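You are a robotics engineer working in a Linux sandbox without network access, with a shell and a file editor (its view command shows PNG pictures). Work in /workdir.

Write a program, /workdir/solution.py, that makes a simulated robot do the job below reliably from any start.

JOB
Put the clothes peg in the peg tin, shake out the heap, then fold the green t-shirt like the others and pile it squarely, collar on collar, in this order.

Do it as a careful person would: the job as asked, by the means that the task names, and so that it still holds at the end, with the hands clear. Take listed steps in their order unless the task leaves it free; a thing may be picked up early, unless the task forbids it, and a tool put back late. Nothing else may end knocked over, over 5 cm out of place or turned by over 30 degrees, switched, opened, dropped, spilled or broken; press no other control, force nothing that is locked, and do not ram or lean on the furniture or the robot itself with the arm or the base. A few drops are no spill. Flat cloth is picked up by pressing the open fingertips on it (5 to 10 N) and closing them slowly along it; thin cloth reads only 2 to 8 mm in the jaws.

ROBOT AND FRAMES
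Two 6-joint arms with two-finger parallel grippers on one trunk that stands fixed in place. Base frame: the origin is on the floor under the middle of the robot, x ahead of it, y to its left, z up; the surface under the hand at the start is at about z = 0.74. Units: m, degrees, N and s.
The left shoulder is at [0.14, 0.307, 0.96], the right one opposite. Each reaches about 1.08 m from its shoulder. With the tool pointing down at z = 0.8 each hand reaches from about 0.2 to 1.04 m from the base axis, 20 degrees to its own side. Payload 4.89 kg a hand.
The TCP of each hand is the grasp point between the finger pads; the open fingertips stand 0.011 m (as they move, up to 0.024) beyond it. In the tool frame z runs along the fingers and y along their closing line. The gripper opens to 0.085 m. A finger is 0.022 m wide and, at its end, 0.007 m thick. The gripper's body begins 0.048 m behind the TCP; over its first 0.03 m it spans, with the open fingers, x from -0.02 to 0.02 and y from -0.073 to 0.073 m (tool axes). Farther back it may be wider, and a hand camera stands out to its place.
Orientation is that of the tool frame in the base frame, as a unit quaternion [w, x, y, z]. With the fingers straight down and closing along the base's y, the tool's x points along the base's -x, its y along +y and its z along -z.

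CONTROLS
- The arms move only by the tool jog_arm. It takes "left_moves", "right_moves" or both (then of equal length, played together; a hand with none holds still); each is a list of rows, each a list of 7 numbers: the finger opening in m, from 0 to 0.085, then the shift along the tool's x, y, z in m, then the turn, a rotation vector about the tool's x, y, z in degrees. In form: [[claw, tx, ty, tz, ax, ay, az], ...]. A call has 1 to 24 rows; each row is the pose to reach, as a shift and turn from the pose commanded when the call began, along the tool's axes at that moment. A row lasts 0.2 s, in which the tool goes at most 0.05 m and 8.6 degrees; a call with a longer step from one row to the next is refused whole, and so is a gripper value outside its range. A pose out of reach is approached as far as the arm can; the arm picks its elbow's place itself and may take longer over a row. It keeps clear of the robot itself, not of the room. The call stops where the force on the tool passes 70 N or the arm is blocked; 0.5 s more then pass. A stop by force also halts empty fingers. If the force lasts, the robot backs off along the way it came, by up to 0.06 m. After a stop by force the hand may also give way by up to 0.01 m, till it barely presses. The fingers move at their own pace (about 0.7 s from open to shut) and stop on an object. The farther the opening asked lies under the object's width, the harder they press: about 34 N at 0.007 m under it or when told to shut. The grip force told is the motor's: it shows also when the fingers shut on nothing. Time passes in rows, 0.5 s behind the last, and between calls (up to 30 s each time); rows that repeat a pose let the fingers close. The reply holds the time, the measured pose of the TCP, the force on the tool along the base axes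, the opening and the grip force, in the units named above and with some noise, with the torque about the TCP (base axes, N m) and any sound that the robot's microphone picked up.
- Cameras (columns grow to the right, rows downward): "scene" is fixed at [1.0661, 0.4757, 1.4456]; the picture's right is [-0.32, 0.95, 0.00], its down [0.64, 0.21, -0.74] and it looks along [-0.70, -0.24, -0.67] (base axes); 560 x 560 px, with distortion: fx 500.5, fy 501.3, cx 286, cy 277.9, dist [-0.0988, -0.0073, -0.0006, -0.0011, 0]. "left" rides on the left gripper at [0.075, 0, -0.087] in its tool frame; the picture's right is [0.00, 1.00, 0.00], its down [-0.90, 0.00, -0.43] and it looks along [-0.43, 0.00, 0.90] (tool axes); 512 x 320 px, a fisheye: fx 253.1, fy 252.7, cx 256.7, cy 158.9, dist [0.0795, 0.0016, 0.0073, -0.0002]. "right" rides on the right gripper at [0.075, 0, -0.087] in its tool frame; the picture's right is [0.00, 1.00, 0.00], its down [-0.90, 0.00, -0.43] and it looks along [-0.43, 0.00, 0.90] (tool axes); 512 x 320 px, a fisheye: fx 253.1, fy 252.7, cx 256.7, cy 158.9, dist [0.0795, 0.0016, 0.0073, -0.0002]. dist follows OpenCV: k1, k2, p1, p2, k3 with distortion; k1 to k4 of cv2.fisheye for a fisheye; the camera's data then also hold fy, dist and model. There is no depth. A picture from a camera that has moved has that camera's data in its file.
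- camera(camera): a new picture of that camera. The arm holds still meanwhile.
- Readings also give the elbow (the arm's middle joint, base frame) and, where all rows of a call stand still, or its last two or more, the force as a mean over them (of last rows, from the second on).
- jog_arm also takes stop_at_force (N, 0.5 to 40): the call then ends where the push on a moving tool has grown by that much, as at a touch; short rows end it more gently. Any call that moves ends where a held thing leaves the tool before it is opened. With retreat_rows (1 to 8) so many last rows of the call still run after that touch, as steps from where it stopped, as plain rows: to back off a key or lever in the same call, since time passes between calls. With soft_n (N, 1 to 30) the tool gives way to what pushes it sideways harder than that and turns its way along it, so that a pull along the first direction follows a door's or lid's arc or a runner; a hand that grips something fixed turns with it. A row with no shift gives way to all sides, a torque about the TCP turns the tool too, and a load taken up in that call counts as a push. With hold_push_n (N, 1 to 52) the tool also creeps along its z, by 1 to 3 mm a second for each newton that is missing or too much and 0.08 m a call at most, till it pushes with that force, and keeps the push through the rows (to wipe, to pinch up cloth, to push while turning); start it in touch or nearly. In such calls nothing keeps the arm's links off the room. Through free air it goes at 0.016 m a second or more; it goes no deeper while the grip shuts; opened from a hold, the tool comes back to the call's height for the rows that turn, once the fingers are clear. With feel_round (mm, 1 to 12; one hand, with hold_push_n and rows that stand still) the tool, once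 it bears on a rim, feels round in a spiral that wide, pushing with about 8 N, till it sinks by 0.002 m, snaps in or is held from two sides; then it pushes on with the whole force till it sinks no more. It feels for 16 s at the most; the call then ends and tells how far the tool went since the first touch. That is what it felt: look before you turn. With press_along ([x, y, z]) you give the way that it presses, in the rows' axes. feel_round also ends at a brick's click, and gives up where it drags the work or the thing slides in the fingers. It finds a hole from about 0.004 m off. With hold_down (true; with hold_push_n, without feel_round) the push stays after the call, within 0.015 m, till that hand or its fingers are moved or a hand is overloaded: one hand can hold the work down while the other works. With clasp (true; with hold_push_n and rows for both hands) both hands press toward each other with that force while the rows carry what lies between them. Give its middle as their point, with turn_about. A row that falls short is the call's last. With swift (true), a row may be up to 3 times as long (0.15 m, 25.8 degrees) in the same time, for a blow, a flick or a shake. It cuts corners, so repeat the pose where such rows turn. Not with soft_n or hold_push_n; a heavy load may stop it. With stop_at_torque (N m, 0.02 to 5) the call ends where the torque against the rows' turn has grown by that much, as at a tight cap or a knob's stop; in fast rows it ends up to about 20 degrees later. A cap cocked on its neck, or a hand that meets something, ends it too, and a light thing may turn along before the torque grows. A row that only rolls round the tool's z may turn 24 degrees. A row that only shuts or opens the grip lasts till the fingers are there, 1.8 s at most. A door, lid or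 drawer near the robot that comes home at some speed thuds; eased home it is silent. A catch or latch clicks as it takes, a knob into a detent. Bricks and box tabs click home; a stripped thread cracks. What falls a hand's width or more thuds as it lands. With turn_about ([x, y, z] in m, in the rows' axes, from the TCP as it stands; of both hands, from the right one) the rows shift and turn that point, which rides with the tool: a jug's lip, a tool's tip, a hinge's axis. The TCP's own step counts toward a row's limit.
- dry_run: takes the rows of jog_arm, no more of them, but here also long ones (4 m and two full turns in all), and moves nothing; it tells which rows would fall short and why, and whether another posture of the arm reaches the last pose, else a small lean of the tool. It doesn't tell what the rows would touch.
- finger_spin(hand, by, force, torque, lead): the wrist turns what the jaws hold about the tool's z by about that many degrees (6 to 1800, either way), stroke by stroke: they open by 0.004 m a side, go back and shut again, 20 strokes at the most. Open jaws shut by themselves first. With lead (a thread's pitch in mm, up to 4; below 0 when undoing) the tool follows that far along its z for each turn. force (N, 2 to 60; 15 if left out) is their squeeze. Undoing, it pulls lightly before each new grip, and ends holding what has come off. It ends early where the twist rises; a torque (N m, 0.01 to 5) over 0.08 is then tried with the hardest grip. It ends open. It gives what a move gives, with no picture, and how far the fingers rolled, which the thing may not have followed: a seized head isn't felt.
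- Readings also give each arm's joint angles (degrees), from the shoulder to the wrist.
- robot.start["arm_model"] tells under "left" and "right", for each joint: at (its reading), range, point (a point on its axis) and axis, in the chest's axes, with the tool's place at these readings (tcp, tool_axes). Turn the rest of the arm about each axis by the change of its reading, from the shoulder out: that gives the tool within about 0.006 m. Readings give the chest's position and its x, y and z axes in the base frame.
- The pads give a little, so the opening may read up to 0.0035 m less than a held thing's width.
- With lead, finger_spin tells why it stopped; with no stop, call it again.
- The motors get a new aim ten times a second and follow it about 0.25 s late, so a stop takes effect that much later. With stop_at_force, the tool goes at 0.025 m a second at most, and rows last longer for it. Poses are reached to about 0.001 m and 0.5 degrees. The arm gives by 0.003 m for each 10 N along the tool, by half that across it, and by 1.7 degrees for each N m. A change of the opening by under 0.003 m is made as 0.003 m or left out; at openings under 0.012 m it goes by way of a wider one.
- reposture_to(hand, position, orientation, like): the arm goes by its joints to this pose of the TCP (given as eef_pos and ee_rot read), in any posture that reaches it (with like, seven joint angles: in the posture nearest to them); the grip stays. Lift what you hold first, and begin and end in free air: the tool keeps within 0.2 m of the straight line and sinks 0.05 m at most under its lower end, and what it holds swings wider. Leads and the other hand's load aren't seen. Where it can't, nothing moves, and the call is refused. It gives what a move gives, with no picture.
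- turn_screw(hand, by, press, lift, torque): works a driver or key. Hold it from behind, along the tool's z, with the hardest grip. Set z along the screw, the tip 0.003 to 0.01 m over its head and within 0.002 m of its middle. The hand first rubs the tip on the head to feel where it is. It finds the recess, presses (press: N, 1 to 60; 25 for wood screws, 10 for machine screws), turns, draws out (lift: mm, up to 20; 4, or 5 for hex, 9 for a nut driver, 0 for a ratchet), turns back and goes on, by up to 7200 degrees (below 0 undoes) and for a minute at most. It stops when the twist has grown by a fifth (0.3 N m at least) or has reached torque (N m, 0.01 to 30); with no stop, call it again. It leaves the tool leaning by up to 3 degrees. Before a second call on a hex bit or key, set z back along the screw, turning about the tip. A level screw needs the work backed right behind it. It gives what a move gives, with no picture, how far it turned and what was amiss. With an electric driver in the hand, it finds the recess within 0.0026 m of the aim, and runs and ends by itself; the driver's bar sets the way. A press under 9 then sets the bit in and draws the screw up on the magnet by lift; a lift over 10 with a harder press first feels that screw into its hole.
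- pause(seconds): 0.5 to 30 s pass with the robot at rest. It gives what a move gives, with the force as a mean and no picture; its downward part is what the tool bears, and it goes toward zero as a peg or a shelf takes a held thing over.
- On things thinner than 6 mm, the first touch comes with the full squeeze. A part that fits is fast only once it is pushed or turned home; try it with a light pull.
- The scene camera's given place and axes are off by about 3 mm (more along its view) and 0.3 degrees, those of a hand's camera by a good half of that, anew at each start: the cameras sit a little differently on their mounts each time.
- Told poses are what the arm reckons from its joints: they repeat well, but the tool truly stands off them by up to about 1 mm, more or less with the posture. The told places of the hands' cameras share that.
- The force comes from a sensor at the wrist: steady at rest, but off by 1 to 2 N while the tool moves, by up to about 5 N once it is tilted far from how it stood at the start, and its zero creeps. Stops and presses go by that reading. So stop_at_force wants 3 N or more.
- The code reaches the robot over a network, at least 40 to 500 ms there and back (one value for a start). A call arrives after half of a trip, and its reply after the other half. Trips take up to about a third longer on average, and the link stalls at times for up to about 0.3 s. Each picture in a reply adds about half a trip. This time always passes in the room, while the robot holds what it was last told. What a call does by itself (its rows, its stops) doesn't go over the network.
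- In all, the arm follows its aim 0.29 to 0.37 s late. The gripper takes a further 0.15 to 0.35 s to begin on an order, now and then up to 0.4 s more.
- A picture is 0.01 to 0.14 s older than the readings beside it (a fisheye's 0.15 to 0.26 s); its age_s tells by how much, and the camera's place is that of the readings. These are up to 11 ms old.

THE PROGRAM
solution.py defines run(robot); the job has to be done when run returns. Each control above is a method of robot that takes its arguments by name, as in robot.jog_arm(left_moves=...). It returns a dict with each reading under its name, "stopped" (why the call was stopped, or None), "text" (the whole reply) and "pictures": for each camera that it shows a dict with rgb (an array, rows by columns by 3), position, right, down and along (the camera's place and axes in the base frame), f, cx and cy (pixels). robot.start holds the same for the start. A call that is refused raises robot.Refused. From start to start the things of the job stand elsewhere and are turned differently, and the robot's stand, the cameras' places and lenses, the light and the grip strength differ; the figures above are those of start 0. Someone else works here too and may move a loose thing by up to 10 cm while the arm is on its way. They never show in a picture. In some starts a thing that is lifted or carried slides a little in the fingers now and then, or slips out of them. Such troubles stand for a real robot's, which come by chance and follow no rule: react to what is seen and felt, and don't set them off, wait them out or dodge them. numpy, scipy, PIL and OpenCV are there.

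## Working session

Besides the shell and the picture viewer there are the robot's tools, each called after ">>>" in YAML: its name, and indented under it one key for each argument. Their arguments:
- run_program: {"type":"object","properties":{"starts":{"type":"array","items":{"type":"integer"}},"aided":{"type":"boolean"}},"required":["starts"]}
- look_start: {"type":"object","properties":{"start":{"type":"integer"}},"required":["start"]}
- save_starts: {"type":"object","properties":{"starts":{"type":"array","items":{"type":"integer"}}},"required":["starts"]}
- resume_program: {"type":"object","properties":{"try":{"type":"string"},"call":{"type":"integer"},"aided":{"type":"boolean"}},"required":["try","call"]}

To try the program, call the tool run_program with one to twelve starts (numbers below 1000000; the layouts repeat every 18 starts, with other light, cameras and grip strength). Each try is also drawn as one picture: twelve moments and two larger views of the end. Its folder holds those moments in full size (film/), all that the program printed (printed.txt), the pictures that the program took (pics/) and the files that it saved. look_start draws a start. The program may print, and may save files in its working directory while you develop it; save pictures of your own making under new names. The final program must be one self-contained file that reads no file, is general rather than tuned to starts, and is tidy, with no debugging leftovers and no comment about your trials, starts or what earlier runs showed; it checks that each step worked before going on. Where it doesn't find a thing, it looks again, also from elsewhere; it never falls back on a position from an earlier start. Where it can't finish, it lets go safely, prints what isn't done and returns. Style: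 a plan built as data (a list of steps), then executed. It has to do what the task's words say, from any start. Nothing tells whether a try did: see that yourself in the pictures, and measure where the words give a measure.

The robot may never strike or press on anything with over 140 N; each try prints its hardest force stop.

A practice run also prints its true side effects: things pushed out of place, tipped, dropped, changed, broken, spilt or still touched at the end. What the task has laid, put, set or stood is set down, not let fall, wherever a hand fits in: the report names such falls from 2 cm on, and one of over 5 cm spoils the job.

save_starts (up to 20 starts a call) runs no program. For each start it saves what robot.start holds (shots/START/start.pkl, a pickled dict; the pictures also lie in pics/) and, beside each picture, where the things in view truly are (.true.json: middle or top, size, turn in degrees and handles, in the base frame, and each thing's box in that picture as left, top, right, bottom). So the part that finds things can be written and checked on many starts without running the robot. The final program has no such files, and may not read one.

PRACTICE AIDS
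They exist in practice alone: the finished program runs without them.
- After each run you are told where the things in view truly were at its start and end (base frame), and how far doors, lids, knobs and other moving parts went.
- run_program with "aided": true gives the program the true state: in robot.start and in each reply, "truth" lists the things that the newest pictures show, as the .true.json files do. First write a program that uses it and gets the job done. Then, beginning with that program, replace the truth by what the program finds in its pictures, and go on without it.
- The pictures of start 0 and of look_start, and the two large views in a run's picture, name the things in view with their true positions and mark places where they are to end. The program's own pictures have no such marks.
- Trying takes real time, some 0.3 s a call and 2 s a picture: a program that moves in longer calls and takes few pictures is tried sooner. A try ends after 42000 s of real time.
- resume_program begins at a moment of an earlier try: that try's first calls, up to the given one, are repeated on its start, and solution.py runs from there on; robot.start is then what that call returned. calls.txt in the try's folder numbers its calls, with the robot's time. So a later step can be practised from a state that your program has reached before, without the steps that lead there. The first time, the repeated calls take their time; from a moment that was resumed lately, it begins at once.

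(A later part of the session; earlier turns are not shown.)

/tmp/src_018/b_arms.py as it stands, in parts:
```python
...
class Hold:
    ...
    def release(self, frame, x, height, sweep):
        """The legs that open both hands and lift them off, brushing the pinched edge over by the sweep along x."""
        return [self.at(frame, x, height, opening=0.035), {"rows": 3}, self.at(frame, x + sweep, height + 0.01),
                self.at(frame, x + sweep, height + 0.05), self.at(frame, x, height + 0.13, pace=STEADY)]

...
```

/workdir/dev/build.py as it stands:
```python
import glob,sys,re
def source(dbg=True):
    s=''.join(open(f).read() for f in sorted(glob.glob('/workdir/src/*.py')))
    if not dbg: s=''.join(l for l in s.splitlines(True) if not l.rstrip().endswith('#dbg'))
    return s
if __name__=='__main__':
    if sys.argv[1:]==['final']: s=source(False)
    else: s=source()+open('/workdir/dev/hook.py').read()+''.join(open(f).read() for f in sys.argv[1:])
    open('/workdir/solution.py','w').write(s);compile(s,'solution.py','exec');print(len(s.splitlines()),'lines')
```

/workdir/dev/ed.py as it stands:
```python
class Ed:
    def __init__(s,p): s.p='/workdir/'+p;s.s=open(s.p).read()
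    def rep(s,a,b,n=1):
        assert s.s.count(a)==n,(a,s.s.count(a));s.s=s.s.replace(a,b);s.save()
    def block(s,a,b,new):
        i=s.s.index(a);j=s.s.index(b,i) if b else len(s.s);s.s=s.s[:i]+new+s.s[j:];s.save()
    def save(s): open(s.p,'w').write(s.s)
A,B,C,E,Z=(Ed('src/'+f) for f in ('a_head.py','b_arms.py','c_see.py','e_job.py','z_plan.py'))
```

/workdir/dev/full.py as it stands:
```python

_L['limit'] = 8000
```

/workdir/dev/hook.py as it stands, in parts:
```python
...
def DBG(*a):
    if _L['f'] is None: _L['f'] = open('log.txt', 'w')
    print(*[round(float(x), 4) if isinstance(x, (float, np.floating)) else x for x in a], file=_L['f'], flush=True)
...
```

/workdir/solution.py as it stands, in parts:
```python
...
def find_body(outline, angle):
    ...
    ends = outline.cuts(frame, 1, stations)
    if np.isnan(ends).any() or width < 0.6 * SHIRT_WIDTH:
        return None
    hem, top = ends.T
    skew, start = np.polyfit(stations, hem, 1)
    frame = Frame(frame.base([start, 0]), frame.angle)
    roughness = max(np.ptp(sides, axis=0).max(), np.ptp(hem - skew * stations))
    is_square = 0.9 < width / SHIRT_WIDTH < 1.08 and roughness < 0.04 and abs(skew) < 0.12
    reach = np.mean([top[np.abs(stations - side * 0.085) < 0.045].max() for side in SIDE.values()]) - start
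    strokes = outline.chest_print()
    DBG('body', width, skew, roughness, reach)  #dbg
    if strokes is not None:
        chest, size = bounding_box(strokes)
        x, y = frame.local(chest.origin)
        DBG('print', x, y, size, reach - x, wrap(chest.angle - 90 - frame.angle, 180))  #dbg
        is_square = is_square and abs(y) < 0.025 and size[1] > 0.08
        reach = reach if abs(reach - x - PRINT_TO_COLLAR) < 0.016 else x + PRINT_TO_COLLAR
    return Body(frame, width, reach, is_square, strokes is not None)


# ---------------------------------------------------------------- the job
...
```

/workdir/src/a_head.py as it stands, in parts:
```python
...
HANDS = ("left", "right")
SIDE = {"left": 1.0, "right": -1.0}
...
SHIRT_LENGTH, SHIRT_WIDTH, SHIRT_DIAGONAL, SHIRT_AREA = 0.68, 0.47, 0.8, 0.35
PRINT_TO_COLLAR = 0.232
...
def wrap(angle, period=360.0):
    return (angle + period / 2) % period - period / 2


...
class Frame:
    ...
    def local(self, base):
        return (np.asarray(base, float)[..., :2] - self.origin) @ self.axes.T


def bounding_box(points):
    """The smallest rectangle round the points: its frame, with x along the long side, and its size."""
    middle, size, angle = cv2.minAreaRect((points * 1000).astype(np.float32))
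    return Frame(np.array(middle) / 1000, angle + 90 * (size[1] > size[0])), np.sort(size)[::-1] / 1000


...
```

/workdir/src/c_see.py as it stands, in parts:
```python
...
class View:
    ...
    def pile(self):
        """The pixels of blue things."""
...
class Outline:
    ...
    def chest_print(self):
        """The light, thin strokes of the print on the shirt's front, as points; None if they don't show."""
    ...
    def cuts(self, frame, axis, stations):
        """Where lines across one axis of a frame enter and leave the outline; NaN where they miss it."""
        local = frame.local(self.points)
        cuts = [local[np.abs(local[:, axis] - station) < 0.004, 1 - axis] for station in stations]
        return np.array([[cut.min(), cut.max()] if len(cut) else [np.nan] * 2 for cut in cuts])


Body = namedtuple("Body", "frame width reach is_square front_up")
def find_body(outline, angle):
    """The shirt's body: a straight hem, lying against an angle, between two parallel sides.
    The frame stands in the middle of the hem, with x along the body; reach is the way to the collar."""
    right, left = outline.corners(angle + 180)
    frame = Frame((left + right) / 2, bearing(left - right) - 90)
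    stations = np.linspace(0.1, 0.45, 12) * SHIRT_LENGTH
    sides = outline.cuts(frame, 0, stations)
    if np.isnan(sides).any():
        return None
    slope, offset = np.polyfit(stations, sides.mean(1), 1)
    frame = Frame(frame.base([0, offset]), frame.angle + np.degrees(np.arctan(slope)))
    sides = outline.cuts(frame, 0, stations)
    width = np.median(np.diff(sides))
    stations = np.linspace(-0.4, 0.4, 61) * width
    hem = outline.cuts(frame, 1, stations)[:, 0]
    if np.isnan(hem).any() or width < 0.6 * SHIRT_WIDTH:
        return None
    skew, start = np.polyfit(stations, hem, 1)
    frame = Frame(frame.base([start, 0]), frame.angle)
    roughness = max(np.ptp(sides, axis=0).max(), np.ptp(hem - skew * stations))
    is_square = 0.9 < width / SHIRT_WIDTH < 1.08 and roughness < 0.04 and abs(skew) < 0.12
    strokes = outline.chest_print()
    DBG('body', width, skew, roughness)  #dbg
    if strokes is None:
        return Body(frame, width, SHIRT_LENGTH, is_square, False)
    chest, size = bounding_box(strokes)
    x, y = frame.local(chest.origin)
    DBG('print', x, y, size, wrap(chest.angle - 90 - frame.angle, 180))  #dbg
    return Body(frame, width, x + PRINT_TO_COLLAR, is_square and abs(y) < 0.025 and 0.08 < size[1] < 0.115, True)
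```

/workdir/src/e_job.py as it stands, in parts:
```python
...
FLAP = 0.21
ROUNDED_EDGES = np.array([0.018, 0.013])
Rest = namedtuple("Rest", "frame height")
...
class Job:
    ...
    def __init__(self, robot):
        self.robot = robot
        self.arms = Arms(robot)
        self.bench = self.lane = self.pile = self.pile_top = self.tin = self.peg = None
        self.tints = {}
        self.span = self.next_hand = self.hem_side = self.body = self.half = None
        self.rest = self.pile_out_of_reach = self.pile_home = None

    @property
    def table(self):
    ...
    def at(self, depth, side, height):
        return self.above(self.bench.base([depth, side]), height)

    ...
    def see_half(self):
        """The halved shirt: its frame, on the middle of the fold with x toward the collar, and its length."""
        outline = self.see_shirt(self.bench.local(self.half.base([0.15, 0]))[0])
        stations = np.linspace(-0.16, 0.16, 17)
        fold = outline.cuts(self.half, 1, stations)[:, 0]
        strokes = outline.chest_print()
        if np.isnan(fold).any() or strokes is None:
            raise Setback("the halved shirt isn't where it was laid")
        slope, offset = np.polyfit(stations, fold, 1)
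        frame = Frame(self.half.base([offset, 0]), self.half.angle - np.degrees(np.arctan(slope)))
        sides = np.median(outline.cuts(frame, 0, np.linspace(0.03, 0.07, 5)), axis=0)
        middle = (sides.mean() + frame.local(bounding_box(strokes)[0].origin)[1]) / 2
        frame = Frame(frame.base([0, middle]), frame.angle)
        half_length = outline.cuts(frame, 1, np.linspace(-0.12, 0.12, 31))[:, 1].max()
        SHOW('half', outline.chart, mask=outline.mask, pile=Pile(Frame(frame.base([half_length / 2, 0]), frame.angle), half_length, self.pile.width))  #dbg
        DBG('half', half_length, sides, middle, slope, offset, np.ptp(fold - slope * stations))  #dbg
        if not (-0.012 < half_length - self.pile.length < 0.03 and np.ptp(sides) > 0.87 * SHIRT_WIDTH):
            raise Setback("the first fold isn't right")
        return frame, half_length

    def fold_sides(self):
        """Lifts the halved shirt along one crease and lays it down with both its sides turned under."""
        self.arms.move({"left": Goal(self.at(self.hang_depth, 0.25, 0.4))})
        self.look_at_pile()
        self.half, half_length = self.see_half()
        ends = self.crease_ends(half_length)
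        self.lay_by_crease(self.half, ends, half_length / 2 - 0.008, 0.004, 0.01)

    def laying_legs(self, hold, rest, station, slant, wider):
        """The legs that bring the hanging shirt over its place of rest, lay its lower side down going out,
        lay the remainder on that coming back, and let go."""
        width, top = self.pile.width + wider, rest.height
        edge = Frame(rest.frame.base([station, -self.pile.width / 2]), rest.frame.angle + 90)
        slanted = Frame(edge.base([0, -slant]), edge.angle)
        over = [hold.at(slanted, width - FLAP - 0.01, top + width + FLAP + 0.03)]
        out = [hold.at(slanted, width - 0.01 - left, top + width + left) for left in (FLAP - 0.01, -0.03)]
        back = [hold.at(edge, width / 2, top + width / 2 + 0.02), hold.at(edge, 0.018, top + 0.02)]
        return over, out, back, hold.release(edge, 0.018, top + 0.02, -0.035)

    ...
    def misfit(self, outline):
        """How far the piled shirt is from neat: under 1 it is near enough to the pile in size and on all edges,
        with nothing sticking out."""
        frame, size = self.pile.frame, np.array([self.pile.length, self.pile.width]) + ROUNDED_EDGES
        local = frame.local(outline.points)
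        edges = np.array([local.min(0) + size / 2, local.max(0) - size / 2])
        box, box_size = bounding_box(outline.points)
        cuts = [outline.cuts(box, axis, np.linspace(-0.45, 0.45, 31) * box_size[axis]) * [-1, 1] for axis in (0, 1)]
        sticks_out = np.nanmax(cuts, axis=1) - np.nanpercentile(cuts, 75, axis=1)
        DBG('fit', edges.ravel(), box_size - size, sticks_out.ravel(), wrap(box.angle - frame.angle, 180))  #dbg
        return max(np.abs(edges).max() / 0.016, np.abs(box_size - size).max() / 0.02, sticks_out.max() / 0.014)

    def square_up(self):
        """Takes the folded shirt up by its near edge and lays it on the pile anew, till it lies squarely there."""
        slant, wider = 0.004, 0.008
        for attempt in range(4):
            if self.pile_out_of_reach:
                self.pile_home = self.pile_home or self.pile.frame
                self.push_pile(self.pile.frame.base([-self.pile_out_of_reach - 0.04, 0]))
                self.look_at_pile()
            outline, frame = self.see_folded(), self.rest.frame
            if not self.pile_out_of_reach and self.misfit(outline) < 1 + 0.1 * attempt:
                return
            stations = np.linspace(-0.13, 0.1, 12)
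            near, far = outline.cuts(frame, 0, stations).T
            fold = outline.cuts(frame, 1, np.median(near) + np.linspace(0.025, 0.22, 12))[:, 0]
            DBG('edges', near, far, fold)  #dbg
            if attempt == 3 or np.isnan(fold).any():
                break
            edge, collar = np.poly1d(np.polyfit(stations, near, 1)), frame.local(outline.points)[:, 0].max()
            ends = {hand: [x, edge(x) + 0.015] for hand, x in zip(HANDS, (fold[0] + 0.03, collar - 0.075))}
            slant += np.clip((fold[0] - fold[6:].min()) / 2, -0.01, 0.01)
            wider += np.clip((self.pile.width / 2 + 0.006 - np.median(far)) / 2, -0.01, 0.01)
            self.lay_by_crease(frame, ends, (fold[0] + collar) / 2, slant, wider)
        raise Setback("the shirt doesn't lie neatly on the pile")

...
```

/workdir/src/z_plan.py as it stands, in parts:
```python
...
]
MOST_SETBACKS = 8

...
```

View /workdir/dev/v.png

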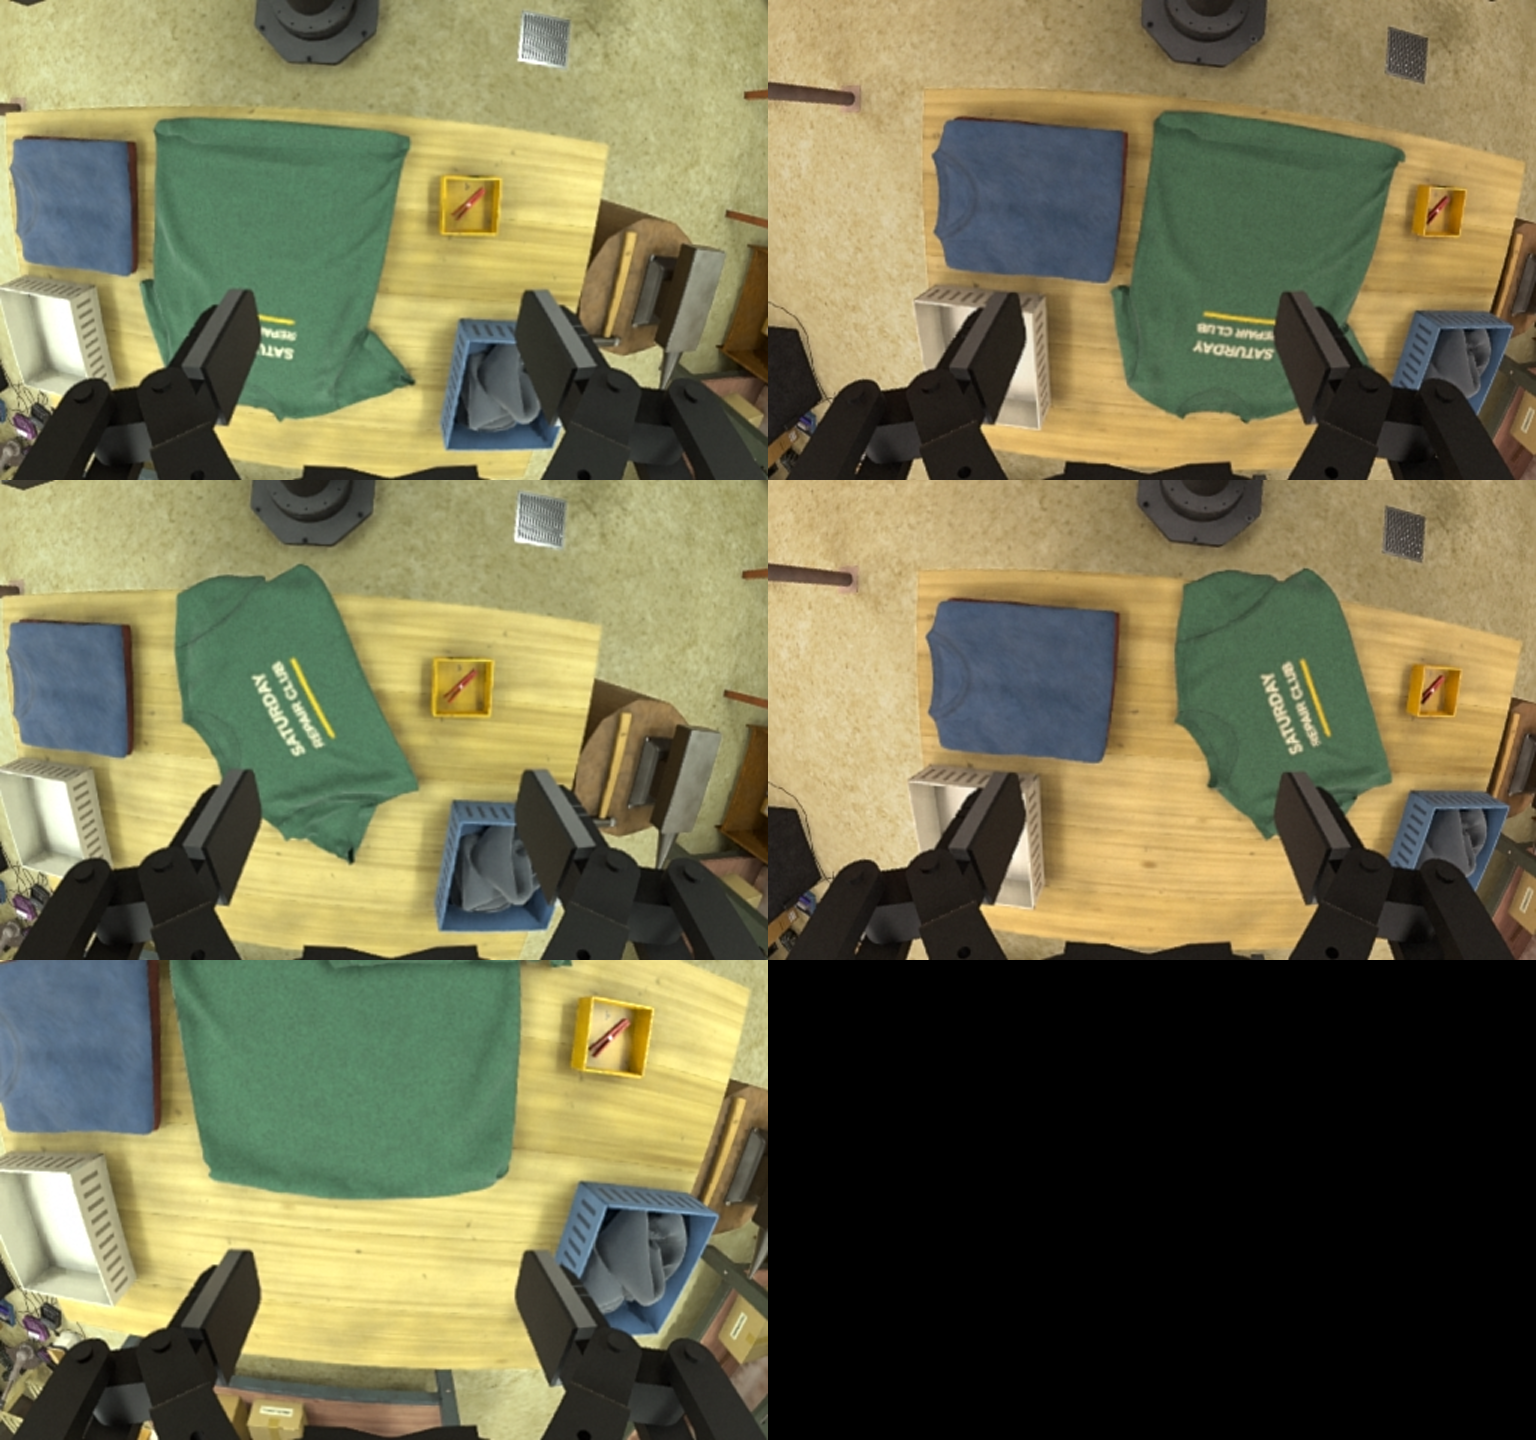

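```bash
cd /workdir/dev; python3 - <<'X'
from ed import *
C.rep('''    hem = outline.cuts(frame, 1, stations)[:, 0]
''','''    hem, top = outline.cuts(frame, 1, stations).T
''')
C.block("    strokes = outline.chest_print()\n    DBG('body'",None,'''    reach = np.mean([top[np.abs(stations - side * 0.085) < 0.045].max() for side in SIDE.values()]) - start
    strokes = outline.chest_print()
    DBG('body', width, skew, roughness, reach)  #dbg
    if strokes is not None:
        chest, size = bounding_box(strokes)
        x, y = frame.local(chest.origin)
        DBG('print', x, y, size, reach - x, wrap(chest.angle - 90 - frame.angle, 180))  #dbg
        is_square = is_square and abs(y) < 0.025 and 0.08 < size[1] < 0.115
        by_print = x + PRINT_TO_COLLAR
        reach = (reach + by_print) / 2 if abs(reach - by_print) < 0.025 else by_print
    return Body(frame, width, reach, is_square, strokes is not None)
''')
E.rep('ROUNDED_EDGES = np.array([0.018, 0.013])','ROUNDED_EDGES = np.array([0.01, 0.008])')
E.rep('hold.at(edge, 0.018, top + 0.02)]','hold.at(edge, 0.021, top + 0.02)]')
E.rep('hold.release(edge, 0.018, top','hold.release(edge, 0.021, top')
E.rep('half_length / 2 - 0.008, 0.004, 0.01)','half_length / 2 - 0.004, 0.004, 0.008)')
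E.rep('if not (-0.012 < half_length - self.pile.length < 0.03 and np.ptp(sides) > 0.87 * SHIRT_WIDTH):\n','if abs(half_length - self.pile.length - 0.003) > 0.015 * self.leniency or np.ptp(sides) < 0.87 * SHIRT_WIDTH:\n            self.leniency += 0.1\n')
E.rep('''        self.rest = self.pile_out_of_reach = self.pile_home = None
''','''        self.rest = self.pile_out_of_reach = self.pile_home = None
        self.leniency = 1.0
''')
E.rep('''        """How far the piled shirt is from neat: under 1 it is near enough to the pile in size and on all edges,
        with nothing sticking out."""''','''        """How far the piled shirt is from neat: under 1 it is near enough to the pile in size and on all edges,
        and square, with nothing sticking out."""''')
E.rep("DBG('fit', edges.ravel(),","DBG('fit', outline.area / box_size.prod(), edges.ravel(),")
E.rep('''        return max(np.abs(edges).max() / 0.016, np.abs(box_size - size).max() / 0.02, sticks_out.max() / 0.014)''',
'''        return max(np.abs(edges).max() / 0.018, np.abs(box_size - size).max() / 0.016, sticks_out.max() / 0.015,
                   (1 - outline.area / box_size.prod()) / 0.085)''')
E.rep('''        for attempt in range(4):
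            if self.pile_out_of_reach:''','''        for tries_left in reversed(range(3 + bool(self.pile_out_of_reach))):
            if self.pile_out_of_reach:''')
E.rep('''self.misfit(outline) < 1 + 0.1 * attempt:
                return
''','''self.misfit(outline) < self.leniency:
                return
            self.leniency += 0.03
''')
E.rep('if attempt == 3 or np.isnan(fold).any():','if not tries_left or np.isnan(fold).any():')
E.rep('''            ends = {hand: [x, edge(x) + 0.015] for hand, x in zip(HANDS, (fold[0] + 0.03, collar - 0.075))}
''','''            ends = {hand: [x, edge(x) + 0.015] for hand, x in zip(HANDS, (fold[0] + 0.03, collar - 0.085))}
''')
Z.rep('MOST_SETBACKS = 8','MOST_SETBACKS = 10')
X
cd ..; python3 dev/build.py; (D=0 P=1 python3 dev/fake.py 3 5 | uniq | cut -c1-100) & (sleep 0; cp -r dev /tmp/dev2; sed 's#/tmp/fk#/tmp/fl#g' dev/fake.py > /tmp/fake2.py; D=14 P=-1 python3 /tmp/fake2.py 14 3 | uniq | cut -c1-100); wait
```

```text
1489 lines
Done: the peg is in its tin and the green t-shirt lies folded on the pile.
# 3
 86[   4|196.7] REACH right row 4 [1.   0.01 0.78] 0.817 90 -117 REACH right row 5 [1.02 0.03 0.78] 
Done: the peg is in its tin and the green t-shirt lies folded on the pile.
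# 5
 86[   4|197.3] REACH right row 5 [1.01 0.   0.78] 0.813 90 -124
Done: the peg is in its tin and the green t-shirt lies folded on the pile.
# 14
115[   5|230.9] REACH left row 14 [ 0.41 -0.56  1.3 ] 0.820 90 18 REACH left row 15 [ 0.39 -0.59  1.
116[   5|235.0] REACH left row 0 [ 0.4  -0.59  1.28] 0.843 90 17 REACH left row 1 [ 0.4  -0.59  1.26
117[   5|239.1] REACH left row 0 [ 0.61 -0.56  1.02] 0.855 90 27 REACH left row 1 [ 0.59 -0.56  1.01
118[   5|242.2] REACH left row 0 [ 0.36 -0.6   0.82] 0.820 90 15 REACH left row 1 [ 0.36 -0.6   0.82
119[   5|245.5] REACH left row 1 [ 0.43 -0.6   1.01] 0.813 90 18 REACH left row 2 [ 0.48 -0.6   1.06
Done: the peg is in its tin and the green t-shirt lies folded on the pile.
# 3
100[   4|190.7] REACH left row 10 [1.13 0.23 1.07] 0.819 90 101 REACH left row 11 [1.14 0.22 1.06] 0
101[   4|194.8] REACH left row 0 [1.19 0.21 0.98] 0.879 90 101 REACH left row 1 [1.17 0.22 0.97] 0.8
```

```bash
cd /workdir; cp -r src /tmp/src_019; printf "\n_L['limit'] = 7500\n" > dev/full.py; python3 dev/build.py dev/full.py
```

```text
1491 lines
```

>>> run_program:
  starts: [21,23,7,8,9,11,15,17,0,2,12,3]
  aided: true

```text
start 21: the program ran to its end; ended at 384 s after 152 calls; force stops 0; side effects: none; picture: runs/019_start21/film.png
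truly, at the start (base frame, m): clothes peg middle [0.687, 0.372, 0.742], turned 142.0 degrees; peg tin top [0.747, 0.513, 0.74], turned -77.0 degrees; green work t-shirt middle [0.798, 0.104, 0.791], its own corners (two of the hem, then the upper outer ends) [[0.873, 0.054, 0.738], [0.837, 0.079, 0.738], [0.879, 0.133, 0.754], [0.882, 0.116, 0.737]], the middle of its top edge [0.781, 0.115, 0.833], 10% lying open; peg tin middle [0.747, 0.513, 0.756], turned -77.0 degrees
truly, at the end (base frame, m): clothes peg middle [0.752, 0.512, 0.746], turned 150.0 degrees; peg tin top [0.747, 0.513, 0.74], turned -77.0 degrees; green work t-shirt middle [0.631, -0.322, 0.787], its own corners (two of the hem, then the upper outer ends) [[0.626, -0.481, 0.777], [0.592, -0.458, 0.777], [0.692, -0.347, 0.789], [0.572, -0.37, 0.777]], the middle of its top edge [0.582, -0.5, 0.779], 28% lying open; peg tin middle [0.747, 0.513, 0.756], turned -77.0 degrees; grey work shorts middle [1.13, 0.531, 0.776], its own corners (two of the hem, then the upper outer ends) [[1.08, 0.486, 0.743], [1.172, 0.428, 0.743], [1.209, 0.613, 0.743], [1.072, 0.57, 0.743]], the middle of its top edge [1.065, 0.635, 0.743], 20% lying open; small laundry basket middle [1.132, 0.531, 0.781], turned -101.0 degrees; folded blue t-shirt middle [0.627, -0.332, 0.766], turned 171.0 degrees; folded red t-shirt middle [0.624, -0.339, 0.745], turned 169.0 degrees
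Done: the peg is in its tin and the green t-shirt lies folded on the pile.

start 23: the program ran to its end; ended at 289 s after 117 calls; force stops 0; side effects: none; picture: runs/019_start23/film.png
truly, at the start (base frame, m): clothes peg middle [0.499, 0.323, 0.738], turned 117.0 degrees; peg tin top [0.586, 0.448, 0.736], turned -91.0 degrees; green work t-shirt middle [0.67, 0.089, 0.772], its own corners (two of the hem, then the upper outer ends) [[0.781, 0.085, 0.734], [0.657, 0.062, 0.733], [0.771, 0.181, 0.735], [0.743, 0.016, 0.733]], the middle of its top edge [0.557, 0.132, 0.735], 12% lying open; peg tin middle [0.586, 0.448, 0.752], turned -91.0 degrees
truly, at the end (base frame, m): clothes peg middle [0.589, 0.445, 0.742], turned 135.0 degrees; peg tin top [0.586, 0.448, 0.736], turned -91.0 degrees; green work t-shirt middle [0.575, -0.353, 0.785], its own corners (two of the hem, then the upper outer ends) [[0.574, -0.494, 0.772], [0.518, -0.479, 0.777], [0.636, -0.411, 0.786], [0.518, -0.4, 0.772]], the middle of its top edge [0.555, -0.533, 0.772], 27% lying open; peg tin middle [0.586, 0.448, 0.752], turned -91.0 degrees; grey work shorts middle [0.953, 0.552, 0.771], its own corners (two of the hem, then the upper outer ends) [[0.908, 0.501, 0.738], [1.006, 0.454, 0.738], [1.023, 0.642, 0.738], [0.891, 0.584, 0.738]], the middle of its top edge [0.876, 0.648, 0.738], 20% lying open; small laundry basket middle [0.955, 0.552, 0.777], turned -95.0 degrees; folded blue t-shirt middle [0.573, -0.374, 0.761], turned 174.0 degrees; folded red t-shirt middle [0.566, -0.382, 0.741], turned 173.0 degrees
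Done: the peg is in its tin and the green t-shirt lies folded on the pile.

start 7: the program ran to its end; ended at 302 s after 126 calls; force stops 0; side effects: none; picture: runs/019_start7/film.png
truly, at the start (base frame, m): clothes peg middle [0.345, 0.351, 0.738], turned -172.0 degrees; peg tin top [0.427, 0.528, 0.736], turned -61.0 degrees; green work t-shirt middle [0.499, 0.147, 0.772], its own corners (two of the hem, then the upper outer ends) [[0.388, 0.147, 0.734], [0.511, 0.174, 0.733], [0.401, 0.052, 0.735], [0.423, 0.218, 0.733]], the middle of its top edge [0.614, 0.108, 0.735], 12% lying open; peg tin middle [0.427, 0.528, 0.752], turned -61.0 degrees; grey work shorts middle [0.78, 0.605, 0.772], its own corners (two of the hem, then the upper outer ends) [[0.737, 0.554, 0.738], [0.837, 0.51, 0.738], [0.847, 0.699, 0.738], [0.717, 0.636, 0.738]], the middle of its top edge [0.701, 0.699, 0.738], 20% lying open
truly, at the end (base frame, m): clothes peg middle [0.431, 0.526, 0.742], turned 166.0 degrees; peg tin top [0.426, 0.528, 0.736], turned -61.0 degrees; green work t-shirt middle [0.407, -0.294, 0.784], its own corners (two of the hem, then the upper outer ends) [[0.398, -0.433, 0.773], [0.354, -0.435, 0.773], [0.477, -0.331, 0.785], [0.357, -0.342, 0.772]], the middle of its top edge [0.384, -0.469, 0.773], 28% lying open; peg tin middle [0.426, 0.528, 0.752], turned -61.0 degrees; grey work shorts middle [0.78, 0.605, 0.772], its own corners (two of the hem, then the upper outer ends) [[0.737, 0.554, 0.738], [0.837, 0.51, 0.738], [0.847, 0.699, 0.738], [0.717, 0.636, 0.738]], the middle of its top edge [0.701, 0.699, 0.738], 20% lying open; small laundry basket middle [0.782, 0.606, 0.777], turned -93.0 degrees; folded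 blue t-shirt middle [0.408, -0.311, 0.761], turned 177.0 degrees; folded red t-shirt middle [0.403, -0.319, 0.741], turned 175.0 degrees
Done: the peg is in its tin and the green t-shirt lies folded on the pile.

start 8: the program ran to its end; ended at 400 s after 142 calls; force stops 0; side effects: work tee is still touched; picture: runs/019_start8/film.png
truly, at the start (base frame, m): clothes peg middle [0.527, 0.295, 0.754], turned 35.0 degrees; peg tin top [0.601, 0.399, 0.752], turned -134.0 degrees; green work t-shirt middle [0.61, 0.006, 0.788], its own corners (two of the hem, then the upper outer ends) [[0.501, 0.026, 0.75], [0.628, 0.03, 0.749], [0.497, -0.07, 0.751], [0.549, 0.089, 0.749]], the middle of its top edge [0.716, -0.054, 0.751], 12% lying open; peg tin middle [0.601, 0.399, 0.768], turned -134.0 degrees; folded blue t-shirt middle [0.462, -0.43, 0.777], turned 163.0 degrees
truly, at the end (base frame, m): clothes peg middle [0.588, 0.397, 0.758], turned 1.0 degrees; peg tin top [0.601, 0.399, 0.752], turned -134.0 degrees; green work t-shirt middle [0.615, 0.004, 0.772], its own corners (two of the hem, then the upper outer ends) [[0.568, 0.131, 0.75], [0.567, 0.185, 0.782], [0.479, -0.099, 0.808], [0.679, -0.068, 0.749]], the middle of its top edge [0.559, -0.121, 0.752], 26% lying open; peg tin middle [0.601, 0.399, 0.768], turned -134.0 degrees; grey work shorts middle [0.972, 0.404, 0.788], its own corners (two of the hem, then the upper outer ends) [[0.92, 0.361, 0.755], [1.01, 0.3, 0.754], [1.055, 0.483, 0.755], [0.916, 0.446, 0.754]], the middle of its top edge [0.911, 0.511, 0.754], 20% lying open; folded red t-shirt middle [0.452, -0.436, 0.757], turned 162.0 degrees; folded blue t-shirt middle [0.462, -0.43, 0.777],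 turned 163.0 degrees; small laundry basket middle [0.974, 0.404, 0.793], turned -104.0 degrees
Setback in 'put the peg in the tin': a move was cut short: stopped in row 6 (left hand): the held thing left the tool; the commanded pose is now the measured one
Setback in 'shake it out and spread it': the shirt doesn't come to lie open

start 9: the program ran to its end; ended at 390 s after 153 calls; force stops 0; side effects: work tee is still touched; picture: runs/019_start9/film.png
truly, at the start (base frame, m): clothes peg middle [0.35, 0.38, 0.746], turned 14.0 degrees; peg tin top [0.33, 0.531, 0.744], turned -71.0 degrees; green work t-shirt middle [0.5, 0.137, 0.78], its own corners (two of the hem, then the upper outer ends) [[0.61, 0.149, 0.742], [0.49, 0.109, 0.741], [0.587, 0.242, 0.743], [0.582, 0.075, 0.741]], the middle of its top edge [0.381, 0.163, 0.743], 12% lying open; peg tin middle [0.33, 0.531, 0.76], turned -71.0 degrees; folded blue t-shirt middle [0.458, -0.333, 0.769], turned -178.0 degrees
truly, at the end (base frame, m): clothes peg middle [0.329, 0.53, 0.75], turned 66.0 degrees; peg tin top [0.33, 0.531, 0.744], turned -71.0 degrees; green work t-shirt middle [0.604, 0.163, 1.125], its own corners (two of the hem, then the upper outer ends) [[0.509, 0.109, 0.947], [0.517, 0.035, 1.177], [0.543, 0.139, 1.097], [0.595, 0.116, 0.839]], the middle of its top edge [0.524, -0.008, 1.186], 9% lying open

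start 11: the program ran to its end; ended at 412 s after 164 calls; force stops 0; side effects: work tee is still touched; picture: runs/019_start11/film.png
truly, at the start (base frame, m): clothes peg middle [0.316, 0.269, 0.739], turned 157.0 degrees; peg tin top [0.408, 0.458, 0.737], turned 140.0 degrees; green work t-shirt middle [0.507, 0.115, 0.773], its own corners (two of the hem, then the upper outer ends) [[0.398, 0.095, 0.735], [0.515, 0.144, 0.734], [0.428, 0.004, 0.736], [0.42, 0.171, 0.734]], the middle of its top edge [0.627, 0.098, 0.736], 12% lying open; grey work shorts middle [0.701, 0.617, 0.773], its own corners (two of the hem, then the upper outer ends) [[0.668, 0.559, 0.74], [0.774, 0.533, 0.739], [0.75, 0.721, 0.74], [0.633, 0.636, 0.739]], the middle of its top edge [0.606, 0.695, 0.739], 20% lying open; peg tin middle [0.408, 0.458, 0.753], turned 140.0 degrees; small laundry basket middle [0.703, 0.618, 0.778], turned -83.0 degrees
truly, at the end (base frame, m): clothes peg middle [0.407, 0.456, 0.743], turned -176.0 degrees; peg tin top [0.408, 0.458, 0.737], turned 140.0 degrees; green work t-shirt middle [0.7, 0.123, 0.739], its own corners (two of the hem, then the upper outer ends) [[1.012, -0.056, 0.735], [0.95, 0.4, 0.746], [0.486, 0.42, 0.74], [0.567, -0.141, 0.754]], the middle of its top edge [0.419, 0.065, 0.735], 80% lying open; grey work shorts middle [0.701, 0.617, 0.773], its own corners (two of the hem, then the upper outer ends) [[0.668, 0.559, 0.74], [0.774, 0.533, 0.739], [0.75, 0.721, 0.74], [0.633, 0.636, 0.739]], the middle of its top edge [0.606, 0.695, 0.739], 20% lying open; small laundry basket middle [0.703, 0.618, 0.778], turned -83.0 degrees; small laundry basket middle [0.863, -0.357, 0.778], turned -94.0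 degrees; peg tin middle [0.408, 0.458, 0.753], turned 140.0 degrees; folded blue t-shirt middle [0.522, -0.368, 0.762], turned -172.0 degrees; folded red t-shirt middle [0.518, -0.377, 0.742], turned -174.0 degrees
Setback in 'take it by its hem': the shirt has slipped out of the fingers

start 15: the program ran to its end; ended at 402 s after 160 calls; force stops 0; side effects: work tee is still touched; picture: runs/019_start15/film.png
truly, at the start (base frame, m): clothes peg middle [0.449, 0.28, 0.736], turned 170.0 degrees; peg tin top [0.457, 0.472, 0.734], turned -88.0 degrees; green work t-shirt middle [0.636, 0.082, 0.771], its own corners (two of the hem, then the upper outer ends) [[0.746, 0.1, 0.733], [0.629, 0.054, 0.732], [0.718, 0.192, 0.734], [0.722, 0.025, 0.731]], the middle of its top edge [0.517, 0.102, 0.733], 12% lying open; peg tin middle [0.457, 0.472, 0.75], turned -88.0 degrees; grey work shorts middle [0.824, 0.591, 0.77], its own corners (two of the hem, then the upper outer ends) [[0.79, 0.533, 0.737], [0.895, 0.506, 0.737], [0.875, 0.694, 0.737], [0.757, 0.611, 0.737]], the middle of its top edge [0.73, 0.671, 0.737], 20% lying open; small laundry basket middle [0.826, 0.592, 0.775], turned -84.0 degrees; folded blue t-shirt middle [0.614, -0.378, 0.76], turned -172.0 degrees
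truly, at the end (base frame, m): clothes peg middle [0.464, 0.474, 0.74], turned -136.0 degrees; peg tin top [0.457, 0.472, 0.734], turned -88.0 degrees; green work t-shirt middle [0.538, 0.154, 1.33], its own corners (two of the hem, then the upper outer ends) [[0.527, -0.075, 1.139], [0.575, -0.212, 1.379], [0.538, 0.186, 1.1], [0.568, 0.253, 1.352]], the middle of its top edge [0.512, 0.456, 1.371], 16% lying open
Setback in 'fold its sides under': the first fold isn't right

start 17: the program ran to its end; ended at 292 s after 115 calls; force stops 0; side effects: none; picture: runs/019_start17/film.png
truly, at the start (base frame, m): clothes peg middle [0.41, 0.261, 0.754], turned 149.0 degrees; peg tin top [0.451, 0.46, 0.752], turned -100.0 degrees; green work t-shirt middle [0.604, 0.069, 0.802], its own corners (two of the hem, then the upper outer ends) [[0.689, 0.037, 0.749], [0.648, 0.053, 0.749], [0.676, 0.115, 0.765], [0.683, 0.099, 0.749]], the middle of its top edge [0.585, 0.076, 0.844], 10% lying open; peg tin middle [0.451, 0.46, 0.768], turned -100.0 degrees
truly, at the end (base frame, m): clothes peg middle [0.45, 0.455, 0.758], turned -146.0 degrees; peg tin top [0.451, 0.46, 0.752], turned -100.0 degrees; green work t-shirt middle [0.552, -0.368, 0.799], its own corners (two of the hem, then the upper outer ends) [[0.58, -0.524, 0.788], [0.531, -0.526, 0.79], [0.608, -0.389, 0.798], [0.5, -0.416, 0.788]], the middle of its top edge [0.563, -0.542, 0.792], 27% lying open; peg tin middle [0.451, 0.46, 0.768], turned -100.0 degrees; grey work shorts middle [0.832, 0.559, 0.787], its own corners (two of the hem, then the upper outer ends) [[0.793, 0.504, 0.754], [0.896, 0.468, 0.754], [0.891, 0.657, 0.754], [0.767, 0.584, 0.754]], the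 middle of its top edge [0.745, 0.646, 0.754], 20% lying open; small laundry basket middle [0.834, 0.559, 0.793], turned -88.0 degrees; folded blue t-shirt middle [0.552, -0.38, 0.777], turned -174.0 degrees; folded red t-shirt middle [0.552, -0.387, 0.757], turned -175.0 degrees
Done: the peg is in its tin and the green t-shirt lies folded on the pile.

start 0: the program ran to its end; ended at 287 s after 116 calls; force stops 0; side effects: none; picture: runs/019_start0/film.png
truly, at the start (base frame, m): clothes peg middle [0.515, 0.351, 0.746], turned -100.0 degrees; peg tin top [0.633, 0.462, 0.744], turned -83.0 degrees; green work t-shirt middle [0.624, 0.057, 0.795], its own corners (two of the hem, then the upper outer ends) [[0.548, 0.106, 0.742], [0.584, 0.081, 0.742], [0.543, 0.027, 0.758], [0.54, 0.044, 0.741]], the middle of its top edge [0.641, 0.046, 0.837], 10% lying open; peg tin middle [0.633, 0.462, 0.76], turned -83.0 degrees
truly, at the end (base frame, m): clothes peg middle [0.635, 0.458, 0.75], turned -41.0 degrees; peg tin top [0.633, 0.462, 0.744], turned -83.0 degrees; green work t-shirt middle [0.494, -0.367, 0.791], its own corners (two of the hem, then the upper outer ends) [[0.497, -0.509, 0.781], [0.439, -0.49, 0.788], [0.554, -0.421, 0.789], [0.431, -0.413, 0.781]], the middle of its top edge [0.457, -0.548, 0.781], 28% lying open; peg tin middle [0.633, 0.462, 0.76], turned -83.0 degrees; grey work shorts middle [0.965, 0.474, 0.78], its own corners (two of the hem, then the upper outer ends) [[0.916, 0.429, 0.747], [1.008, 0.372, 0.747], [1.044, 0.558, 0.747], [0.907, 0.514, 0.747]], the middle of its top edge [0.899, 0.578, 0.747], 20% lying open; small laundry basket middle [0.967, 0.474, 0.785], turned -101.0 degrees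; folded blue t-shirt middle [0.492, -0.382, 0.77], turned 173.0 degrees; folded red t-shirt middle [0.491, -0.389, 0.749], turned 172.0 degrees
Done: the peg is in its tin and the green t-shirt lies folded on the pile.

start 2: the program ran to its end; ended at 284 s after 115 calls; force stops 0; side effects: none; picture: runs/019_start2/film.png
truly, at the start (base frame, m): clothes peg middle [0.394, 0.279, 0.756], turned -5.0 degrees; peg tin top [0.42, 0.455, 0.754], turned 54.0 degrees; green work t-shirt middle [0.579, 0.074, 0.79], its own corners (two of the hem, then the upper outer ends) [[0.69, 0.08, 0.752], [0.568, 0.046, 0.751], [0.671, 0.174, 0.753], [0.658, 0.007, 0.751]], the middle of its top edge [0.462, 0.106, 0.753], 12% lying open; peg tin middle [0.42, 0.455, 0.77], turned 54.0 degrees; grey work shorts middle [0.819, 0.56, 0.79], its own corners (two of the hem, then the upper outer ends) [[0.779, 0.506, 0.756], [0.881, 0.467, 0.756], [0.881, 0.656, 0.756], [0.755, 0.587, 0.756]], the middle of its top edge [0.734, 0.649, 0.756], 20% lying open; small laundry basket middle [0.821, 0.56, 0.795], turned -90.0 degrees
truly, at the end (base frame, m): clothes peg middle [0.416, 0.453, 0.76], turned 11.0 degrees; peg tin top [0.42, 0.455, 0.754], turned 54.0 degrees; green work t-shirt middle [0.511, -0.354, 0.801], its own corners (two of the hem, then the upper outer ends) [[0.54, -0.513, 0.791], [0.477, -0.509, 0.79], [0.549, -0.39, 0.798], [0.464, -0.401, 0.79]], the middle of its top edge [0.521, -0.527, 0.791], 28% lying open; peg tin middle [0.42, 0.455, 0.77], turned 54.0 degrees; grey work shorts middle [0.819, 0.56, 0.79], its own corners (two of the hem, then the upper outer ends) [[0.779, 0.506, 0.756], [0.881, 0.467, 0.756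], [0.881, 0.656, 0.756], [0.755, 0.587, 0.756]], the middle of its top edge [0.734, 0.649, 0.756], 20% lying open; small laundry basket middle [0.821, 0.56, 0.795], turned -90.0 degrees; folded blue t-shirt middle [0.516, -0.369, 0.779], turned -176.0 degrees; folded red t-shirt middle [0.517, -0.376, 0.759], turned -177.0 degrees
Done: the peg is in its tin and the green t-shirt lies folded on the pile.

start 12: the program ran to its end; ended at 289 s after 131 calls; force stops 0; side effects: wash peg was dropped, not set down; clothes peg was let fall 17 cm into its place; picture: runs/019_start12/film.png
truly, at the start (base frame, m): clothes peg middle [0.319, 0.279, 0.742], turned 45.0 degrees; peg tin top [0.408, 0.429, 0.74], turned -96.0 degrees; green work t-shirt middle [0.552, 0.063, 0.791], its own corners (two of the hem, then the upper outer ends) [[0.462, 0.077, 0.738], [0.505, 0.069, 0.738], [0.489, 0.003, 0.754], [0.48, 0.018, 0.737]], the middle of its top edge [0.571, 0.06, 0.833], 10% lying open; peg tin middle [0.408, 0.429, 0.756], turned -96.0 degrees; grey work shorts middle [0.695, 0.583, 0.776], its own corners (two of the hem, then the upper outer ends) [[0.668, 0.522, 0.743], [0.776, 0.507, 0.743], [0.734, 0.691, 0.743], [0.626, 0.595, 0.743]], the middle of its top edge [0.593, 0.651, 0.743], 20% lying open; small laundry basket middle [0.697, 0.584, 0.781], turned -77.0 degrees
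truly, at the end (base frame, m): clothes peg middle [0.398, 0.428, 0.746], turned -169.0 degrees; peg tin top [0.408, 0.429, 0.74], turned -96.0 degrees; green work t-shirt middle [0.585, -0.376, 0.789], its own corners (two of the hem, then the upper outer ends) [[0.634, -0.517, 0.777], [0.582, -0.525, 0.777], [0.651, -0.417, 0.785], [0.536, -0.415, 0.777]], the middle of its top edge [0.647, -0.539, 0.779], 27% lying open; peg tin middle [0.408, 0.429, 0.756], turned -96.0 degrees; grey work shorts middle [0.695, 0.583, 0.776], its own corners (two of the hem, then the upper outer ends) [[0.668, 0.522, 0.743], [0.776, 0.507, 0.743], [0.734, 0.691, 0.743], [0.626, 0.595, 0.743]], the middle of its top edge [0.593, 0.651, 0.743], 20% lying open; small laundry basket middle [0.697, 0.584, 0.781], turned -77.0 degrees; folded blue t-shirt middle [0.594, -0.393, 0.766], turned -164.0 degrees; folded red t-shirt middle [0.595, -0.4, 0.745], turned -166.0 degrees
Setback in 'put the peg in the tin': a move was cut short: stopped in row 5 (left hand): the held thing left the tool; the commanded pose is now the measured one
Setback in 'take the shirt by two far corners': a move was cut short: stopped in row 6 (left hand): the held thing left the tool; the commanded pose is now the measured one
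Done: the peg is in its tin and the green t-shirt lies folded on the pile.

start 3: the program ran to its end; ended at 390 s after 150 calls; force stops 0; side effects: work tee is still touched; picture: runs/019_start3/film.png
truly, at the start (base frame, m): clothes peg middle [0.687, 0.372, 0.738], turned 142.0 degrees; peg tin top [0.747, 0.513, 0.736], turned -77.0 degrees; green work t-shirt middle [0.798, 0.104, 0.786], its own corners (two of the hem, then the upper outer ends) [[0.873, 0.054, 0.733], [0.837, 0.079, 0.733], [0.879, 0.133, 0.749], [0.882, 0.116, 0.733]], the middle of its top edge [0.781, 0.115, 0.828], 10% lying open; folded blue t-shirt middle [0.627, -0.332, 0.761], turned 171.0 degrees; folded red t-shirt middle [0.624, -0.339, 0.741], turned 169.0 degrees
truly, at the end (base frame, m): clothes peg middle [0.749, 0.51, 0.742], turned 151.0 degrees; peg tin top [0.747, 0.513, 0.736], turned -77.0 degrees; green work t-shirt middle [0.926, 0.062, 1.164], its own corners (two of the hem, then the upper outer ends) [[0.929, 0.279, 0.811], [0.875, -0.17, 0.877], [0.894, -0.152, 1.29], [1.004, 0.405, 1.344]], the middle of its top edge [0.933, 0.059, 1.195], 14% lying open
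Setback in 'take it by its hem': the shirt has slipped out of the fingers
```

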